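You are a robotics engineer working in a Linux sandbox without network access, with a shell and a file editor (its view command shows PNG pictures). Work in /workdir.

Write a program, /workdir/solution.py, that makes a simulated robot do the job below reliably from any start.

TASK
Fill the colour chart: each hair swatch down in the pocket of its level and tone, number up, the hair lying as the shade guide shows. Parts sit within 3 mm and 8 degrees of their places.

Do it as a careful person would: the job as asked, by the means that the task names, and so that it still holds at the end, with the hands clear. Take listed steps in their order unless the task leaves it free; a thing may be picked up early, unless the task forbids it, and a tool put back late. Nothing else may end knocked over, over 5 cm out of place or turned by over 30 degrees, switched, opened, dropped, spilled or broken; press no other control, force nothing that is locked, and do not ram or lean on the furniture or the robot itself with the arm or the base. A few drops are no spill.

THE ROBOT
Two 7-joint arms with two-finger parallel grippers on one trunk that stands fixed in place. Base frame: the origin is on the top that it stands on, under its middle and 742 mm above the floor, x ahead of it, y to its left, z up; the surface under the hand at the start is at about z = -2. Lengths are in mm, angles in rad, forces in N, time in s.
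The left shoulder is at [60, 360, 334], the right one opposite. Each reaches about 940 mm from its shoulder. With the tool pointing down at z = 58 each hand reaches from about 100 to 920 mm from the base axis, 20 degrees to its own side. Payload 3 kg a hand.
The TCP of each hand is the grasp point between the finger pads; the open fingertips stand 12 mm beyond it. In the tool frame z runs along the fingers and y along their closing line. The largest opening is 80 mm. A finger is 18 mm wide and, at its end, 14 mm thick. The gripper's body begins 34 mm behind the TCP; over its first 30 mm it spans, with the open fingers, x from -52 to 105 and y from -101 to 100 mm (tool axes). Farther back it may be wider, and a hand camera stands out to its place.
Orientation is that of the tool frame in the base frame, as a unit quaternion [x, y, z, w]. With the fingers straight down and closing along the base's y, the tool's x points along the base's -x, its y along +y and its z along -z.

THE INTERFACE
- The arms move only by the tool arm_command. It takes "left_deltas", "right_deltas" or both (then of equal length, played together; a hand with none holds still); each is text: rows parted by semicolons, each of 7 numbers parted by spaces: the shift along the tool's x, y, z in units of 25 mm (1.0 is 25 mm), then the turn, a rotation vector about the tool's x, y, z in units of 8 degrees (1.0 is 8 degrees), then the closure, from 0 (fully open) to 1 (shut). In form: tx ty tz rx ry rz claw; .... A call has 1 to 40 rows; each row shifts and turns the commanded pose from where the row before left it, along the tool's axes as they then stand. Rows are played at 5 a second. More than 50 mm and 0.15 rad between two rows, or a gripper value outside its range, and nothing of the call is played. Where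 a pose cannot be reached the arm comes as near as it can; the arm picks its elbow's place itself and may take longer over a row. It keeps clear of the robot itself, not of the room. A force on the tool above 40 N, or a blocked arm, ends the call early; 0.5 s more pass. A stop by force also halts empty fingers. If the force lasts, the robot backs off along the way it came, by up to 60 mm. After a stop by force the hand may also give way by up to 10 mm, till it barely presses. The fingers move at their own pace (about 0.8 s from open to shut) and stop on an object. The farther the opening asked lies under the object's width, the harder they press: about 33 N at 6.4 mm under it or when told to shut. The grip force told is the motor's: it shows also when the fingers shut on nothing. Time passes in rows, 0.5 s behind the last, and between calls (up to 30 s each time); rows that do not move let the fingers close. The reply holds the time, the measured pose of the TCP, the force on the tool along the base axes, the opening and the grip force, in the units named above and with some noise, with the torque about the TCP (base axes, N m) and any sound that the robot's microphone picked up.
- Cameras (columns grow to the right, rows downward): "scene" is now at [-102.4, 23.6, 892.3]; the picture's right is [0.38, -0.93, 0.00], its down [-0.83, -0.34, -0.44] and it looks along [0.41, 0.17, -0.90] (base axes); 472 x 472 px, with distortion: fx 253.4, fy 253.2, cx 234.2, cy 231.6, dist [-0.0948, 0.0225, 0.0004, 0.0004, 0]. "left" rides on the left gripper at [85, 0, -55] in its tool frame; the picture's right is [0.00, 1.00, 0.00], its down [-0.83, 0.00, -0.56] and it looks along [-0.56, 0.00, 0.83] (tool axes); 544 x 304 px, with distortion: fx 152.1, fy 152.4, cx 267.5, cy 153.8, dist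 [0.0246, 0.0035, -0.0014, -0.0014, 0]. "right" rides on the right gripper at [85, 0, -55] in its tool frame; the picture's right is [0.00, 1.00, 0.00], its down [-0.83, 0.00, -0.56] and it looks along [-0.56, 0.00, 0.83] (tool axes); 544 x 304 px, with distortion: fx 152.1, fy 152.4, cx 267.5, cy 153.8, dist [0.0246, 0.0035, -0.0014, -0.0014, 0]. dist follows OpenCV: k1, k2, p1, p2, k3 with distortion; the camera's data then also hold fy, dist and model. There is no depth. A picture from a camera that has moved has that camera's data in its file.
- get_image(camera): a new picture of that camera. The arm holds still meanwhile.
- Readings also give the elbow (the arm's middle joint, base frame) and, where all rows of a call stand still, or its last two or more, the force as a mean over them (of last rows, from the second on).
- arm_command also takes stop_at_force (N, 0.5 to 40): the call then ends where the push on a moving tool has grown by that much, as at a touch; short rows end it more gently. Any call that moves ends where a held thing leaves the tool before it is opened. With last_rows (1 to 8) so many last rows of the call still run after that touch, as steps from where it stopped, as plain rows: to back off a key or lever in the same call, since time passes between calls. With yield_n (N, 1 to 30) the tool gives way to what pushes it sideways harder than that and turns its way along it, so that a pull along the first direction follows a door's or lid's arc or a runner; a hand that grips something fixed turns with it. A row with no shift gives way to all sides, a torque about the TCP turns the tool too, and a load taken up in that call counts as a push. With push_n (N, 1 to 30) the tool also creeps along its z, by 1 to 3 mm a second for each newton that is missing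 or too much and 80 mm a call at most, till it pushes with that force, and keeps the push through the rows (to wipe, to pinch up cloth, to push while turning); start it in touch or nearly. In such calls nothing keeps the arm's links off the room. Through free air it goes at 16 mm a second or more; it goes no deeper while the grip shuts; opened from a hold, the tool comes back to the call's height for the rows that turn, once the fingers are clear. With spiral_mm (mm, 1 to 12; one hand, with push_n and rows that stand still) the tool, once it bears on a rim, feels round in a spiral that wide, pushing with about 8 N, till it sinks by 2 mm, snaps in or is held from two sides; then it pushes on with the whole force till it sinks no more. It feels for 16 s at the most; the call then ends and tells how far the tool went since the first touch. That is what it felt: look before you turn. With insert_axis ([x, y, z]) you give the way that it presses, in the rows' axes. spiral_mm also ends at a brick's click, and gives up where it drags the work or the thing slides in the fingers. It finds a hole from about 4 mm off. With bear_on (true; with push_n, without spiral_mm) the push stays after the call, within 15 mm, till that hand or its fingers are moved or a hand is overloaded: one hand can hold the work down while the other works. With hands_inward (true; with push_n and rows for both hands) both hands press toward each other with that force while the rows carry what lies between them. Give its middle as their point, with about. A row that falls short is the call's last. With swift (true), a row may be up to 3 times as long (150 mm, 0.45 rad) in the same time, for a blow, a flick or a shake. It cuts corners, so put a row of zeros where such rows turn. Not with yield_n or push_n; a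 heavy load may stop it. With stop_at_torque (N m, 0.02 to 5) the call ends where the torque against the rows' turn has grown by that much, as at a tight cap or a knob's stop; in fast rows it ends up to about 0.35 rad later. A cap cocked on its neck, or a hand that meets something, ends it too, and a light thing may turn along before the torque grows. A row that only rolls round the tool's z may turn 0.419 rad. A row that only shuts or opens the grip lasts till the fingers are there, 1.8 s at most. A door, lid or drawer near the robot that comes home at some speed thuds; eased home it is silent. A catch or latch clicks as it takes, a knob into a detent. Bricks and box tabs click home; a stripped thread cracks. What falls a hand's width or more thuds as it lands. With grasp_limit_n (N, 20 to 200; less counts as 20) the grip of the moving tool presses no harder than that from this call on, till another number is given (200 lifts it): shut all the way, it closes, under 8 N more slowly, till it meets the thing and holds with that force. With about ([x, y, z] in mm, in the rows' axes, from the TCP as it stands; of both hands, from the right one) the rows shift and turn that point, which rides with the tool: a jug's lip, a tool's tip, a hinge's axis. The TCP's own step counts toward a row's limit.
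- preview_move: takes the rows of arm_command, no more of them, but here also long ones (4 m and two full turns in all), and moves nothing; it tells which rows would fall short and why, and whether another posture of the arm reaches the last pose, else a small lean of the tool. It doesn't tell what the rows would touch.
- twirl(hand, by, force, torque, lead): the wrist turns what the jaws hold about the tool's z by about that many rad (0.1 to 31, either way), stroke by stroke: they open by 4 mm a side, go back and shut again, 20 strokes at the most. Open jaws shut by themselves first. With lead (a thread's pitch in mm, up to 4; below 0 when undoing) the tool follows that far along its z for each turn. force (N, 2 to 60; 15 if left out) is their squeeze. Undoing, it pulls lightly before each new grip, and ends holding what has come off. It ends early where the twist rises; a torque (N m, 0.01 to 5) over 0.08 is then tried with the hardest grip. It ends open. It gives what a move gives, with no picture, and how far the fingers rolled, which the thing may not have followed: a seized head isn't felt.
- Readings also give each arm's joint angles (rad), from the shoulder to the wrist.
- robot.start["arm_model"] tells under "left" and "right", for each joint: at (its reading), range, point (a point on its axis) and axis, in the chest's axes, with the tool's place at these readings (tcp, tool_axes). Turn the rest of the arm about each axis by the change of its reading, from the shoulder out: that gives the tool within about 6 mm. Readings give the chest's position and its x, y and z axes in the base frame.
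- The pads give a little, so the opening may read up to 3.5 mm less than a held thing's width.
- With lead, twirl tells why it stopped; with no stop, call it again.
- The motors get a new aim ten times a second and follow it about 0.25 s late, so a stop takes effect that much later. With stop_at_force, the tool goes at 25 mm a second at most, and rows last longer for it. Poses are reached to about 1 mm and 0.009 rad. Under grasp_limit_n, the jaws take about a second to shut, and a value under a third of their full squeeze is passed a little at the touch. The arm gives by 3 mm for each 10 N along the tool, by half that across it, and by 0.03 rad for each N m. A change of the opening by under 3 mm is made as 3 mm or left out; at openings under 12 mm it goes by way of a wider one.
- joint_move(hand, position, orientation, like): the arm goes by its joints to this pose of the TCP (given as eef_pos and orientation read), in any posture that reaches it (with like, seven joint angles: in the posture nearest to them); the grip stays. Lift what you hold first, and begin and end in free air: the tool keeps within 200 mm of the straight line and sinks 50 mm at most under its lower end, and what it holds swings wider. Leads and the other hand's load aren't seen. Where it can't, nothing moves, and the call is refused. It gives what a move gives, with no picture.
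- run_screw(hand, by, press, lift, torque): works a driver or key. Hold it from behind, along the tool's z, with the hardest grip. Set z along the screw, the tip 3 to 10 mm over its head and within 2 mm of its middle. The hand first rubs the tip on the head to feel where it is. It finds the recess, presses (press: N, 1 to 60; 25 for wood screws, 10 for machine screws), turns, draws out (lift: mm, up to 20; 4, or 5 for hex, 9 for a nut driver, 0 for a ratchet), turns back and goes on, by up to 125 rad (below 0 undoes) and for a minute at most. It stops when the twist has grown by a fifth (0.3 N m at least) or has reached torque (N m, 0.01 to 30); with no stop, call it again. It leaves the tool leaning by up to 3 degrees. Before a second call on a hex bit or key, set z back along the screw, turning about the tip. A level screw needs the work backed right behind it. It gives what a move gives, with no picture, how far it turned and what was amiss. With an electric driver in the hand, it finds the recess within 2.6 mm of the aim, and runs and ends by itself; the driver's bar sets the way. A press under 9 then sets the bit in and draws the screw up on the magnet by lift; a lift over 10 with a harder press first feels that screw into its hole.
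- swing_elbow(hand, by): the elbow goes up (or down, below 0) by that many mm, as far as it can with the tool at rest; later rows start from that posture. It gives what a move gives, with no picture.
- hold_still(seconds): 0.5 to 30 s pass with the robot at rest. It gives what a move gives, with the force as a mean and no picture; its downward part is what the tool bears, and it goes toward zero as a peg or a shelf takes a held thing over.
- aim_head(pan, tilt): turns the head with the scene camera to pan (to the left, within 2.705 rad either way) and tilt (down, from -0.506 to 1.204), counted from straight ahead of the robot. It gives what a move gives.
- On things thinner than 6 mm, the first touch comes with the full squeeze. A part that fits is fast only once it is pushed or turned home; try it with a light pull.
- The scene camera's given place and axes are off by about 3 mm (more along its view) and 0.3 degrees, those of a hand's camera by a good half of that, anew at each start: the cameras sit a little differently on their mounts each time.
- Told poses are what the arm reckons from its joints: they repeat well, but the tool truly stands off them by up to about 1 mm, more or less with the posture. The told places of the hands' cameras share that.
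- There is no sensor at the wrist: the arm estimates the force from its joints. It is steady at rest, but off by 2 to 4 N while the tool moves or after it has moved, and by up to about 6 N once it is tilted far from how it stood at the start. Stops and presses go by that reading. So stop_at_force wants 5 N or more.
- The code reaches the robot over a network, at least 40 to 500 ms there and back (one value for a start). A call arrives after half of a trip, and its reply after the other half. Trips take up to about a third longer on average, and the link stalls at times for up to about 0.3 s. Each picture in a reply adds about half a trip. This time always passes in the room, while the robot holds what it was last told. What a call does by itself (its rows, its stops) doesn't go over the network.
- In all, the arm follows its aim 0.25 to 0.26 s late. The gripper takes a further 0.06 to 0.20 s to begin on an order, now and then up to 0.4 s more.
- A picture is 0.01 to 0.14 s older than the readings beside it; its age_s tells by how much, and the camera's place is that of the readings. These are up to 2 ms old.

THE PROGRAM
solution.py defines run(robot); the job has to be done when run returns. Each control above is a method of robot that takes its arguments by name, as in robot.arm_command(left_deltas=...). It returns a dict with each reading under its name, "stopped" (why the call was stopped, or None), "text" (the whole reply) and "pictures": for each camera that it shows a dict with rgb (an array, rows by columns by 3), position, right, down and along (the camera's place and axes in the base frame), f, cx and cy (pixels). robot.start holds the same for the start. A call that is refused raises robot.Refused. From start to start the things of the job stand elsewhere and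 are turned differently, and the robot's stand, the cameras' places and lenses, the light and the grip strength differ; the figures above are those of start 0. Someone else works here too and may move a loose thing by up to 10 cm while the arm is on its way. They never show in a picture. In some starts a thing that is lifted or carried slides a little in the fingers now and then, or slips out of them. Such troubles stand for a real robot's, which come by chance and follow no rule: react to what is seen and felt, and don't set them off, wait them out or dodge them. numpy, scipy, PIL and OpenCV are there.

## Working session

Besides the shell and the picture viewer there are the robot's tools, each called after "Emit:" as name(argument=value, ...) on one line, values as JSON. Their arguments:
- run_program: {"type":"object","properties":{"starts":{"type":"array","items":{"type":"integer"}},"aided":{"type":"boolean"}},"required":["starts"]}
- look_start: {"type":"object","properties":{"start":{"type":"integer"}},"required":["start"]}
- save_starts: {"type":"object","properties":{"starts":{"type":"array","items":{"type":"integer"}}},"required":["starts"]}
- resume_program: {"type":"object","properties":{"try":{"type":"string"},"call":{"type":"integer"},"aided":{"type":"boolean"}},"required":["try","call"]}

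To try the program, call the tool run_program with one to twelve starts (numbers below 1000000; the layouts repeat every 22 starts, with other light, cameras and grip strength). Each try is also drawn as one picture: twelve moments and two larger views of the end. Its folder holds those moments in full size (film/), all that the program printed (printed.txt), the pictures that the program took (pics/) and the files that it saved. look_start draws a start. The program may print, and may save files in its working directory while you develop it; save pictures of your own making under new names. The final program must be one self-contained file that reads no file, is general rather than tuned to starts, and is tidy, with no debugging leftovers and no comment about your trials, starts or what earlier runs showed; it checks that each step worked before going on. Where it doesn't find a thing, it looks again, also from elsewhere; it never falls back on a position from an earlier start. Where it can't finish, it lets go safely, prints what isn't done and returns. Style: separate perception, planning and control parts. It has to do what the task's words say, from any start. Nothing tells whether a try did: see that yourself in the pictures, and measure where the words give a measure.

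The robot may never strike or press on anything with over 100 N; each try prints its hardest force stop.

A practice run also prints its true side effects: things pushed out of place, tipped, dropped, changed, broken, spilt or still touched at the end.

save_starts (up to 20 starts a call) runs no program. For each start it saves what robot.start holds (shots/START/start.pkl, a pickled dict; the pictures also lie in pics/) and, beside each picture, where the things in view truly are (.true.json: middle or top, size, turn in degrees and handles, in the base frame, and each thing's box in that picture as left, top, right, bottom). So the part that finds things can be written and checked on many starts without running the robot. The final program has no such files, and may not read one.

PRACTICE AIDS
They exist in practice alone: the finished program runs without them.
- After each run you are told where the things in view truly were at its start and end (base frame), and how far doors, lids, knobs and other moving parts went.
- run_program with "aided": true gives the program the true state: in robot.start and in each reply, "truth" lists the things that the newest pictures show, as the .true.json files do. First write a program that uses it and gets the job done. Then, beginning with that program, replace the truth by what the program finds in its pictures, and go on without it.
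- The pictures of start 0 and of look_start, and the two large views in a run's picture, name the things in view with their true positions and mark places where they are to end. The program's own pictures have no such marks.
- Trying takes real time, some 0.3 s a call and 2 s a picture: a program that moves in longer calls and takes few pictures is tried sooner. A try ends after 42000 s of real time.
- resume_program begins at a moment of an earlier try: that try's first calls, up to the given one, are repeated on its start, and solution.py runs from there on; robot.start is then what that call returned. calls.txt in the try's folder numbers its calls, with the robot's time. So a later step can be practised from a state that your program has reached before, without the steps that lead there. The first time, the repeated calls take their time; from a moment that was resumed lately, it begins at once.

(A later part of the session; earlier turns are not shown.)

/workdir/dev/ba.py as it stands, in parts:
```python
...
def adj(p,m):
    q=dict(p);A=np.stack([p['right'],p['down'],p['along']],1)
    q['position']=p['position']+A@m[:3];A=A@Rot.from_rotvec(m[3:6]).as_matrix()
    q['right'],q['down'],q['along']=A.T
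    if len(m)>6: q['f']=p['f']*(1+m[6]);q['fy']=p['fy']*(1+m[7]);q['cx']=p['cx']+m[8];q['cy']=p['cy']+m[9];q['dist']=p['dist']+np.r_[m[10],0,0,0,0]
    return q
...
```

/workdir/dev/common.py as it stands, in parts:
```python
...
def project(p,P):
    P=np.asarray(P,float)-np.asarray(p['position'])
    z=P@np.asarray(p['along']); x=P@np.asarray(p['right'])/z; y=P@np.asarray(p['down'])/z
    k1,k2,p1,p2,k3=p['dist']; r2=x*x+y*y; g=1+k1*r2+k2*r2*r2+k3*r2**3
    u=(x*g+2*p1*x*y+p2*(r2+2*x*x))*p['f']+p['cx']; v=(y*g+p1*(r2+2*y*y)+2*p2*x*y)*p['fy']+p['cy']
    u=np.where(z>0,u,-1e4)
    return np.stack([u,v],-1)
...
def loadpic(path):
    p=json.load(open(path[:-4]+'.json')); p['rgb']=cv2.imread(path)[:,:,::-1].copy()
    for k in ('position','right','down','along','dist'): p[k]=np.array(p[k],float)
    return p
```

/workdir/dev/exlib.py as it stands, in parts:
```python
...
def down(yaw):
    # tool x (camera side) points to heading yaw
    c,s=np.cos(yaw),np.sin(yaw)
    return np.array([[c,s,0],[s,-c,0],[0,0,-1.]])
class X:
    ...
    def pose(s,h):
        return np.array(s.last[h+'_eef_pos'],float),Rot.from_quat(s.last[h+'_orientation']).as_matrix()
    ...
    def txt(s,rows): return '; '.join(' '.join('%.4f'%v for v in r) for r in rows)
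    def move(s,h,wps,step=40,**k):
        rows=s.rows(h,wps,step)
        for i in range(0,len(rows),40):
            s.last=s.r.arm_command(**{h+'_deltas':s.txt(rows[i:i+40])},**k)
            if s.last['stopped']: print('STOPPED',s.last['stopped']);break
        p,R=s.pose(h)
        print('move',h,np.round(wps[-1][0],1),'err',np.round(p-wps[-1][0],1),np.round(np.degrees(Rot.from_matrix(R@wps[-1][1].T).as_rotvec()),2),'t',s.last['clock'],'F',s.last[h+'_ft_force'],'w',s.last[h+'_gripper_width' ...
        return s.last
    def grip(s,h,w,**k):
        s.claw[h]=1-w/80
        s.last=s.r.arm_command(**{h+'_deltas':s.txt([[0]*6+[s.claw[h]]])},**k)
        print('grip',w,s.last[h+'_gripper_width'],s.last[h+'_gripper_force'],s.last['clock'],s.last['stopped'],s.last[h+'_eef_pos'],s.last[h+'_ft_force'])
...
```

View /workdir/tmp/m.png

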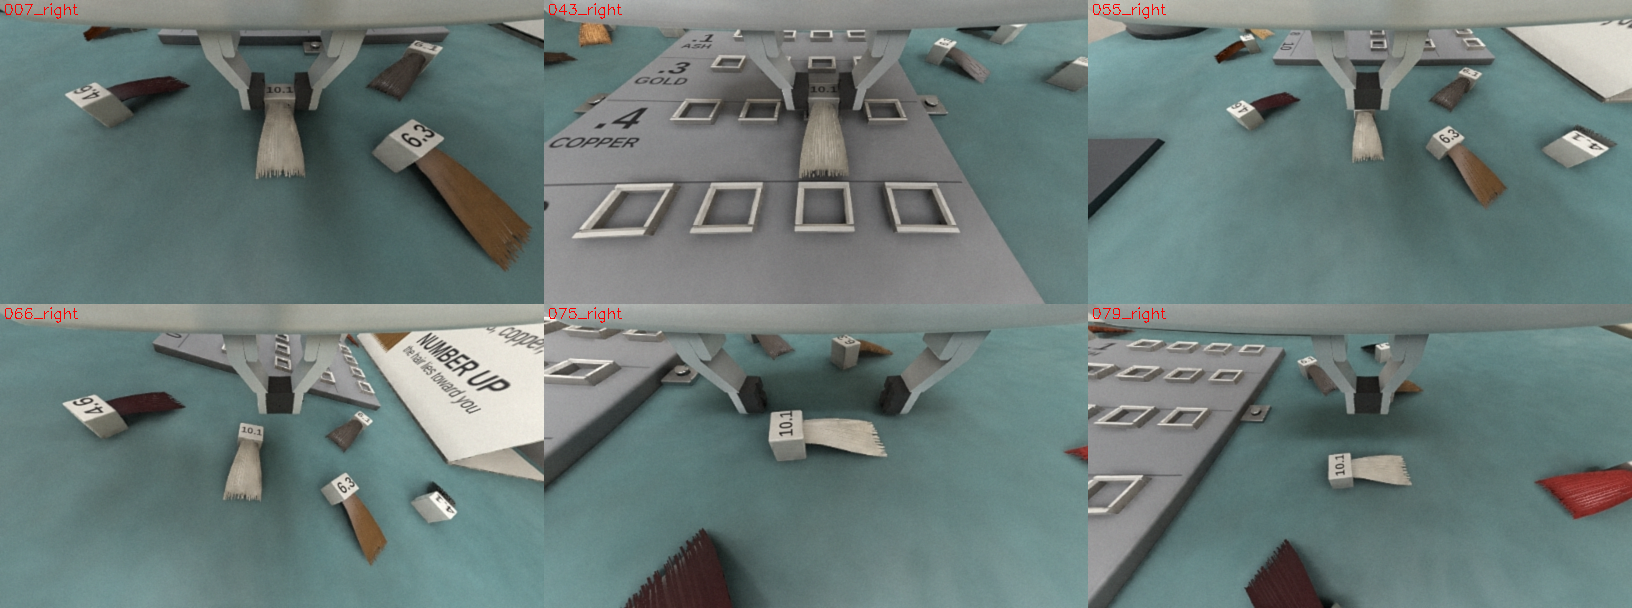

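```bash
cd /workdir
cat > dev/ex4.py <<'E'
def run(robot):
    x=X(robot); h='right'
    T=lambda a,ax='y':Rot.from_euler(ax,a,degrees=True).as_matrix()
    x.move('left',[((400,350,300),down(np.pi))])
    cmd=[x.pose(h)]
    def go(p,R,step=40,**k):
        rows=x.rows(h,[(p,R)],step,frm=cmd[0]); x.last=robot.arm_command(right_deltas=x.txt(rows),**k)
        q,Q=x.pose(h); cmd[0]=(q,Q) if x.last['stopped'] or 'push_n' in k else (np.array(p,float),R)
        if k: print(np.round(p,1),'err',np.round(q-p,1),'z',q[2],'F',x.last['right_ft_force'],x.last['clock'],(x.last['stopped'] or '')[:70])
    cur=[np.array([297,-416,4.])]
    def see():
        t=min(robot.get_image(camera=h)['truth'],key=lambda t:np.linalg.norm(t['centre']-cur[0])); print('   TRUE',t['centre'],t['yaw'],t['tilt'])
        cur[0]=np.array(t['centre']);a=np.radians(t['yaw']);v=np.array([-np.sin(a),np.cos(a),0]);b=cur[0]+20*v;b[2]=-5
        return b,v,a
    Z=np.array([0,0,1.])
    go((300,-416,70),down(np.pi)); go((330,-416,70),down(np.pi/2)); b,v,a=see(); D=down(a-np.pi/2)
    x.grip(h,40); go(b+60*Z,D); go(b+20*Z,D,stop_at_force=8); x.grip(h,0); go(b+60*Z,D); b=np.array([430,-470,-5.]); go(b+60*Z,D); go(b+18*Z,D,stop_at_force=6); x.grip(h,40); go(b+60*Z,D); cur[0]=b; b,v,a=see()
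    for roll in (12,-20):
        print('roll grip',roll); D=down(a-np.pi/2); Dr=D@T(roll,'x'); x.grip(h,36)
        go(b+60*Z,Dr); go(b+23*Z,Dr,stop_at_force=8); x.grip(h,0); go(b+60*Z,Dr,stop_at_force=8); see(); go(b+60*Z,D); go(b+14*Z,D,stop_at_force=6); x.grip(h,40); go(b+60*Z,D); b,v,a=see()
    print('end grip'); x.grip(h,75); m=b-20*v; E=down(a)
    go(m+60*Z,E); go(m+13.5*Z,E,stop_at_force=8); x.grip(h,0,grasp_limit_n=20); see(); go(m+60*Z,E,stop_at_force=8); see(); go(m+13.5*Z,E,stop_at_force=6); x.grip(h,75); go(m+60*Z,E); b,v,a=see()
    x.grip(h,0)
    for d,dz in (((0,40,0),0),((-40,0,0),.7),((0,-40,0),.7),((40,0,0),1.5)):
        print('drag',d,dz); go(b+60*Z,E); go(b+38*Z,E); go(b+26*Z,E,2,stop_at_force=6); p=x.pose(h)[0]-dz*Z; go(p,E,stop_at_force=10); go(p+d,E,stop_at_force=15); go(p+d+30*Z,E); b,v,a=see()
    print('push side'); u=np.cross(v,Z)
    go(b+60*Z+28*u,E); go(b+15*Z+28*u,E,stop_at_force=8); go(b+15*Z-25*u,E,stop_at_force=8); go(b+60*Z-22*u,E); b,v,a=see()
    print('push back'); E=down(a)
    go(b+60*Z+30*v,E); go(b+15*Z+30*v,E,stop_at_force=8); go(b+15*Z-15*v,E,stop_at_force=8); go(b+60*Z-12*v,E); b,v,a=see()
    print('push tip'); E=down(a)
    go(b+60*Z-70*v,E); go(b+14*Z-70*v,E,stop_at_force=8); go(b+14*Z-25*v,E,stop_at_force=8); go(b+60*Z-28*v,E); b,v,a=see()
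E
cat dev/exlib.py dev/ex4.py > solution.py
```

```text
(no output)
```

Emit:
run_program(starts=[4], aided=true)

```text
start 4: the program ran to its end; ended at 117 s after 91 calls; force stops 1, the hardest at 40 N; side effects: none; picture: runs/007_start4/film.png
truly, at the start (base frame, mm): hair swatch middle [519.0, -273.0, 4.0], turned 116.0 degrees; hair swatch middle [444.0, -196.0, 4.0], turned -47.0 degrees; hair swatch middle [401.0, 339.0, 4.0], turned 28.0 degrees; hair swatch middle [339.0, -255.0, 4.0], turned -1.0 degrees; hair swatch middle [439.0, 241.0, 4.0], turned 58.0 degrees; hair swatch middle [415.0, -291.0, 4.0], turned 32.0 degrees; hair swatch middle [145.0, -14.0, 4.0], turned 63.0 degrees; hair swatch middle [169.0, 113.0, 4.0], turned 19.0 degrees; hair swatch middle [260.0, 292.0, 4.0], turned -52.0 degrees; hair swatch middle [552.0, 148.0, 4.0], turned 84.0 degrees; hair swatch middle [151.0, -93.0, 4.0], turned -55.0 degrees; hair swatch middle [524.0, 234.0, 4.0], turned -66.0 degrees; hair swatch middle [235.0, -221.0, 4.0], turned 145.0 degrees; hair swatch middle [254.0, 168.0, 4.0], turned -128.0 degrees; hair swatch middle [297.0, -416.0, 4.0], turned -166.0 degrees; hair swatch middle [588.0, 299.0, 4.0], turned 72.0 degrees
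truly, at the end (base frame, mm): hair swatch middle [519.0, -273.0, 4.0], turned 116.0 degrees; hair swatch middle [444.0, -196.0, 4.0], turned -47.0 degrees; hair swatch middle [401.0, 339.0, 4.0], turned 28.0 degrees; hair swatch middle [339.0, -255.0, 4.0], turned -1.0 degrees; hair swatch middle [439.0, 241.0, 4.0], turned 58.0 degrees; hair swatch middle [415.0, -291.0, 4.0], turned 32.0 degrees; hair swatch middle [145.0, -14.0, 4.0], turned 63.0 degrees; hair swatch middle [169.0, 113.0, 4.0], turned 19.0 degrees; hair swatch middle [260.0, 292.0, 4.0], turned -52.0 degrees; hair swatch middle [552.0, 148.0, 4.0], turned 84.0 degrees; hair swatch middle [151.0, -93.0, 4.0], turned -55.0 degrees; hair swatch middle [524.0, 234.0, 4.0], turned -66.0 degrees; hair swatch middle [235.0, -221.0, 4.0], turned 145.0 degrees; hair swatch middle [254.0, 168.0, 4.0], turned -128.0 degrees; hair swatch middle [465.0, -452.0, 4.0], turned -148.0 degrees; hair swatch middle [588.0, 299.0, 4.0], turned 72.0 degrees
0.6, 0.0] 54.4 
grip 0 55.3 20.7 56.1 None [425.6, -448.9, 8.4] [-0.1, -1.0, 0.3]
   TRUE [425.0, -448.0, 4.0] -168.0 0
[ 425. -449.   55.] err [ 1.   0.3 -0.2] z 54.8 F [-0.8, -0.5, -0.6] 58.7 
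   TRUE [426.0, -448.0, 50.0] -168.0 0
[ 425.  -449.     8.5] err [ 0.   0.  -0.1] z 8.4 F [0.8, 0.3, 0.0] 61.3 
grip 75 75.2 0.0 62.5 None [425.0, -449.0, 8.4] [0.9, 0.3, 0.0]
   TRUE [425.0, -448.0, 4.0] -168.0 0
grip 0 0.0 17.6 67.4 None [425.4, -448.8, 54.5] [-0.3, -1.1, -0.9]
drag (0, 40, 0) 0
[ 429.2 -467.6   21. ] err [0.9 0.6 4.9] z 25.9 F [-1.2, -0.1, 0.9] 70.7 stopped in row 6 (right hand): the force on the tool changed by as muc
[ 430.1 -467.    25.9] err [-0.4 -0.2 -0.1] z 25.8 F [-1.1, -1.0, 0.1] 71.5 
[ 430.1 -427.    25.9] err [-0.3 -0.2  0.3] z 26.2 F [-0.2, -1.2, 0.4] 73.7 
   TRUE [425.0, -429.0, 4.0] -168.0 0
drag (-40, 0, 0) 0.7
[ 429.2 -448.6   21. ] err [-0.9 -0.7  4.8] z 25.8 F [-0.9, -0.4, 0.5] 77.8 stopped in row 6 (right hand): the force on the tool changed by as muc
[ 428.3 -449.3   25.1] err [0.  0.  0.7] z 25.8 F [-1.5, 0.4, 3.2] 78.6 
[ 388.3 -449.3   25.1] err [ 0.7 -0.4  0.8] z 25.9 F [0.9, 0.0, 3.3] 80.8 
   TRUE [387.0, -429.0, 4.0] -169.0 0
drag (0, -40, 0) 0.7
[ 390.8 -448.6   21. ] err [ 0.3 -0.4  4.8] z 25.8 F [-0.4, -1.0, 1.6] 85.1 stopped in row 6 (right hand): the force on the tool changed by as muc
[ 391.1 -449.    25.1] err [0.  0.  0.6] z 25.7 F [-0.8, -0.4, 3.9] 85.9 
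[ 391.1 -489.    25.1] err [-0.1  0.6  0.6] z 25.7 F [-0.7, 2.3, 3.8] 88.1 
   TRUE [388.0, -463.0, 4.0] -169.0 0
drag (40, 0, 0) 1.5
[ 391.8 -482.6   21. ] err [-0.4  0.6  4.8] z 25.8 F [-0.9, 0.2, 0.6] 92.4 stopped in row 6 (right hand): the force on the tool changed by as muc
[ 391.4 -482.    24.3] err [0.  0.1 1.5] z 25.8 F [-1.3, 0.6, 3.6] 93.1 
[ 431.4 -482.    24.3] err [-0.4 -0.3  1.4] z 25.7 F [-2.8, -0.8, 5.7] 95.3 
   TRUE [427.0, -463.0, 4.0] -168.0 0
push side
[ 403.8 -488.4   10. ] err [ 0.5 -0.3  0.1] z 10.1 F [-1.9, -0.3, -0.1] 99.4 
[ 455.6 -477.4   10. ] err [-0.1 -0.3 -0.6] z 9.4 F [-1.4, -0.7, -0.4] 102.1 
   TRUE [465.0, -452.0, 4.0] -148.0 0
push back
[ 491.5 -494.4   10. ] err [ 0.1  0.  -0.4] z 9.6 F [0.1, 0.2, 0.7] 106.8 
[ 467.6 -456.2   10. ] err [ 0.2 -0.8 -0.4] z 9.6 F [-0.3, -0.4, 1.0] 109.2 
   TRUE [446.0, -421.0, 4.0] -148.0 0
push tip
[ 419.5 -378.6    9. ] err [ 0.9 -0.  -0.4] z 8.6 F [0.2, -1.1, -0.2] 113.9 
[ 443.4 -416.8    9. ] err [ 0.5 -0.5 -0.3] z 8.7 F [-0.4, 0.2, -0.2] 116.3 
   TRUE [465.0, -452.0, 4.0] -148.0 0
```

```bash
cd /workdir/runs/007_start4; cut -c1-200 printed.txt | head -28
```

```text
move left [400 350 300] err [1.5 0.  0.3] [0.   0.   0.11] t 2.3 F [-0.6, -3.3, -0.2] w 80.1 []
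   TRUE [297.0, -416.0, 4.0] -166.0 0
grip 40 39.9 0.2 10.2 None [329.9, -416.4, 69.9] [-0.2, -0.6, -0.6]
[ 301.8 -435.4   15. ] err [ 0.2 -0.1  0.2] z 15.2 F [0.0, 0.1, 0.4] 13.4 
grip 0 19.2 35.1 14.5 None [301.9, -435.4, 14.8] [-0.7, -0.6, 0.3]
[ 430. -470.   13.] err [0.1 0.4 1.9] z 14.9 F [-0.6, -1.5, 0.1] 19.3 stopped in row 2 (right hand): the force on the tool changed by as muc
grip 40 40.2 0.0 20.4 None [430.1, -469.7, 14.8] [-0.6, -1.6, -0.4]
   TRUE [425.0, -450.0, 4.0] -166.0 0
roll grip 12
grip 36 36.0 0.1 22.6 None [430.1, -469.7, 55.2] [-0.2, 0.1, -0.4]
[ 429.8 -469.4   18. ] err [-0.5 -0.2 -0.4] z 17.6 F [-0.3, -1.0, 0.9] 25.7 
grip 0 19.9 35.1 26.8 None [429.4, -469.6, 18.0] [-0.4, -1.2, 1.1]
[ 429.8 -469.4   55. ] err [-1.   0.   0.3] z 55.3 F [-0.2, -0.9, -1.5] 28.9 
   TRUE [422.0, -450.0, 41.0] -166.0 1
[ 429.8 -469.4    9. ] err [ 0.1  0.1 10.6] z 19.6 F [-0.7, 0.0, 0.3] 32.2 stopped in row 2 (right hand): the force on the tool passed its limit 
grip 40 39.9 0.0 33.4 None [429.9, -469.3, 19.4] [-0.8, 0.1, 0.3]
   TRUE [426.0, -450.0, 4.0] -168.0 0
roll grip -20
grip 36 36.0 0.2 35.6 None [429.7, -469.2, 54.5] [-0.2, 0.2, -1.0]
[ 430.2 -469.6   18. ] err [ 0.2 -0.3  0.4] z 18.4 F [-0.4, 0.8, 4.3] 38.8 
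grip 0 19.2 34.8 40.0 None [428.6, -470.7, 21.0] [-4.2, 1.2, 11.7]
[ 430.2 -469.6   55. ] err [-0.1 -0.  -0.4] z 54.6 F [-0.2, 1.3, 0.3] 42.0 
   TRUE [431.0, -448.0, 40.0] -168.0 17
[ 430.2 -469.6    9. ] err [-0.3 -0.  11.2] z 20.2 F [0.4, -0.5, 0.8] 45.7 stopped in row 2 (right hand): the force on the tool changed by as muc
grip 40 39.9 0.1 46.7 None [429.9, -469.6, 20.2] [0.3, -0.6, 0.6]
   TRUE [425.0, -449.0, 4.0] -168.0 0
end grip
grip 75 74.9 0.0 48.9 None [430.0, -469.6, 54.4] [-0.5, 0.0, -0.7]
```

```bash
cd /workdir
cd dev; cat > tmp1.py <<'E'
from common import *
from ba import adj
d='/workdir/runs/005_start4/pics/'
m=np.array([1.4,1.0,-2.3,0,.0017,.0007])
P={k:adj(loadpic(d+k+'_right.png'),m) for k in ('006','008','012','042','045','047','053')}
def rect(p,c,a,u0,u1,v0,v1,s,g):
    u=np.array([np.sin(a),-np.cos(a),0]);v=np.array([np.cos(a),np.sin(a),0])
    U,V=np.meshgrid(np.arange(u0,u1,s),np.arange(v1,v0,-s));uv=project(p,np.array(c)+U[...,None]*u+V[...,None]*v).astype(np.float32)
    im=cv2.remap(p['rgb'],uv[...,0],uv[...,1],cv2.INTER_CUBIC)[:,:,::-1].copy()
    for x in np.arange(-200,200,g):
        for y in np.arange(-200,200,g): cv2.circle(im,(int(round((x-u0)/s)),int(round((v1-y)/s))),3 if x==y==0 else 1,(0,0,255),-1)
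    return im
A=rect(P['006'],(397.2,-25.7,5.3),-.026,-180,140,-190,130,.4,20)
B=np.vstack([rect(P['045'],(338,-235,13.8),np.radians(89),-15,15,-12,12,.06,2),rect(P['047'],(403.5,-273.5,13.8),np.radians(122),-15,15,-12,12,.06,2)])
C=rect(P['047'],(338,-235,3),np.radians(89),-20,20,-60,20,.1,5)
cv2.imwrite('../tmp/a.png',np.hstack([A,B,C]))
E
python3 tmp1.py
```

```text
(no output)
```

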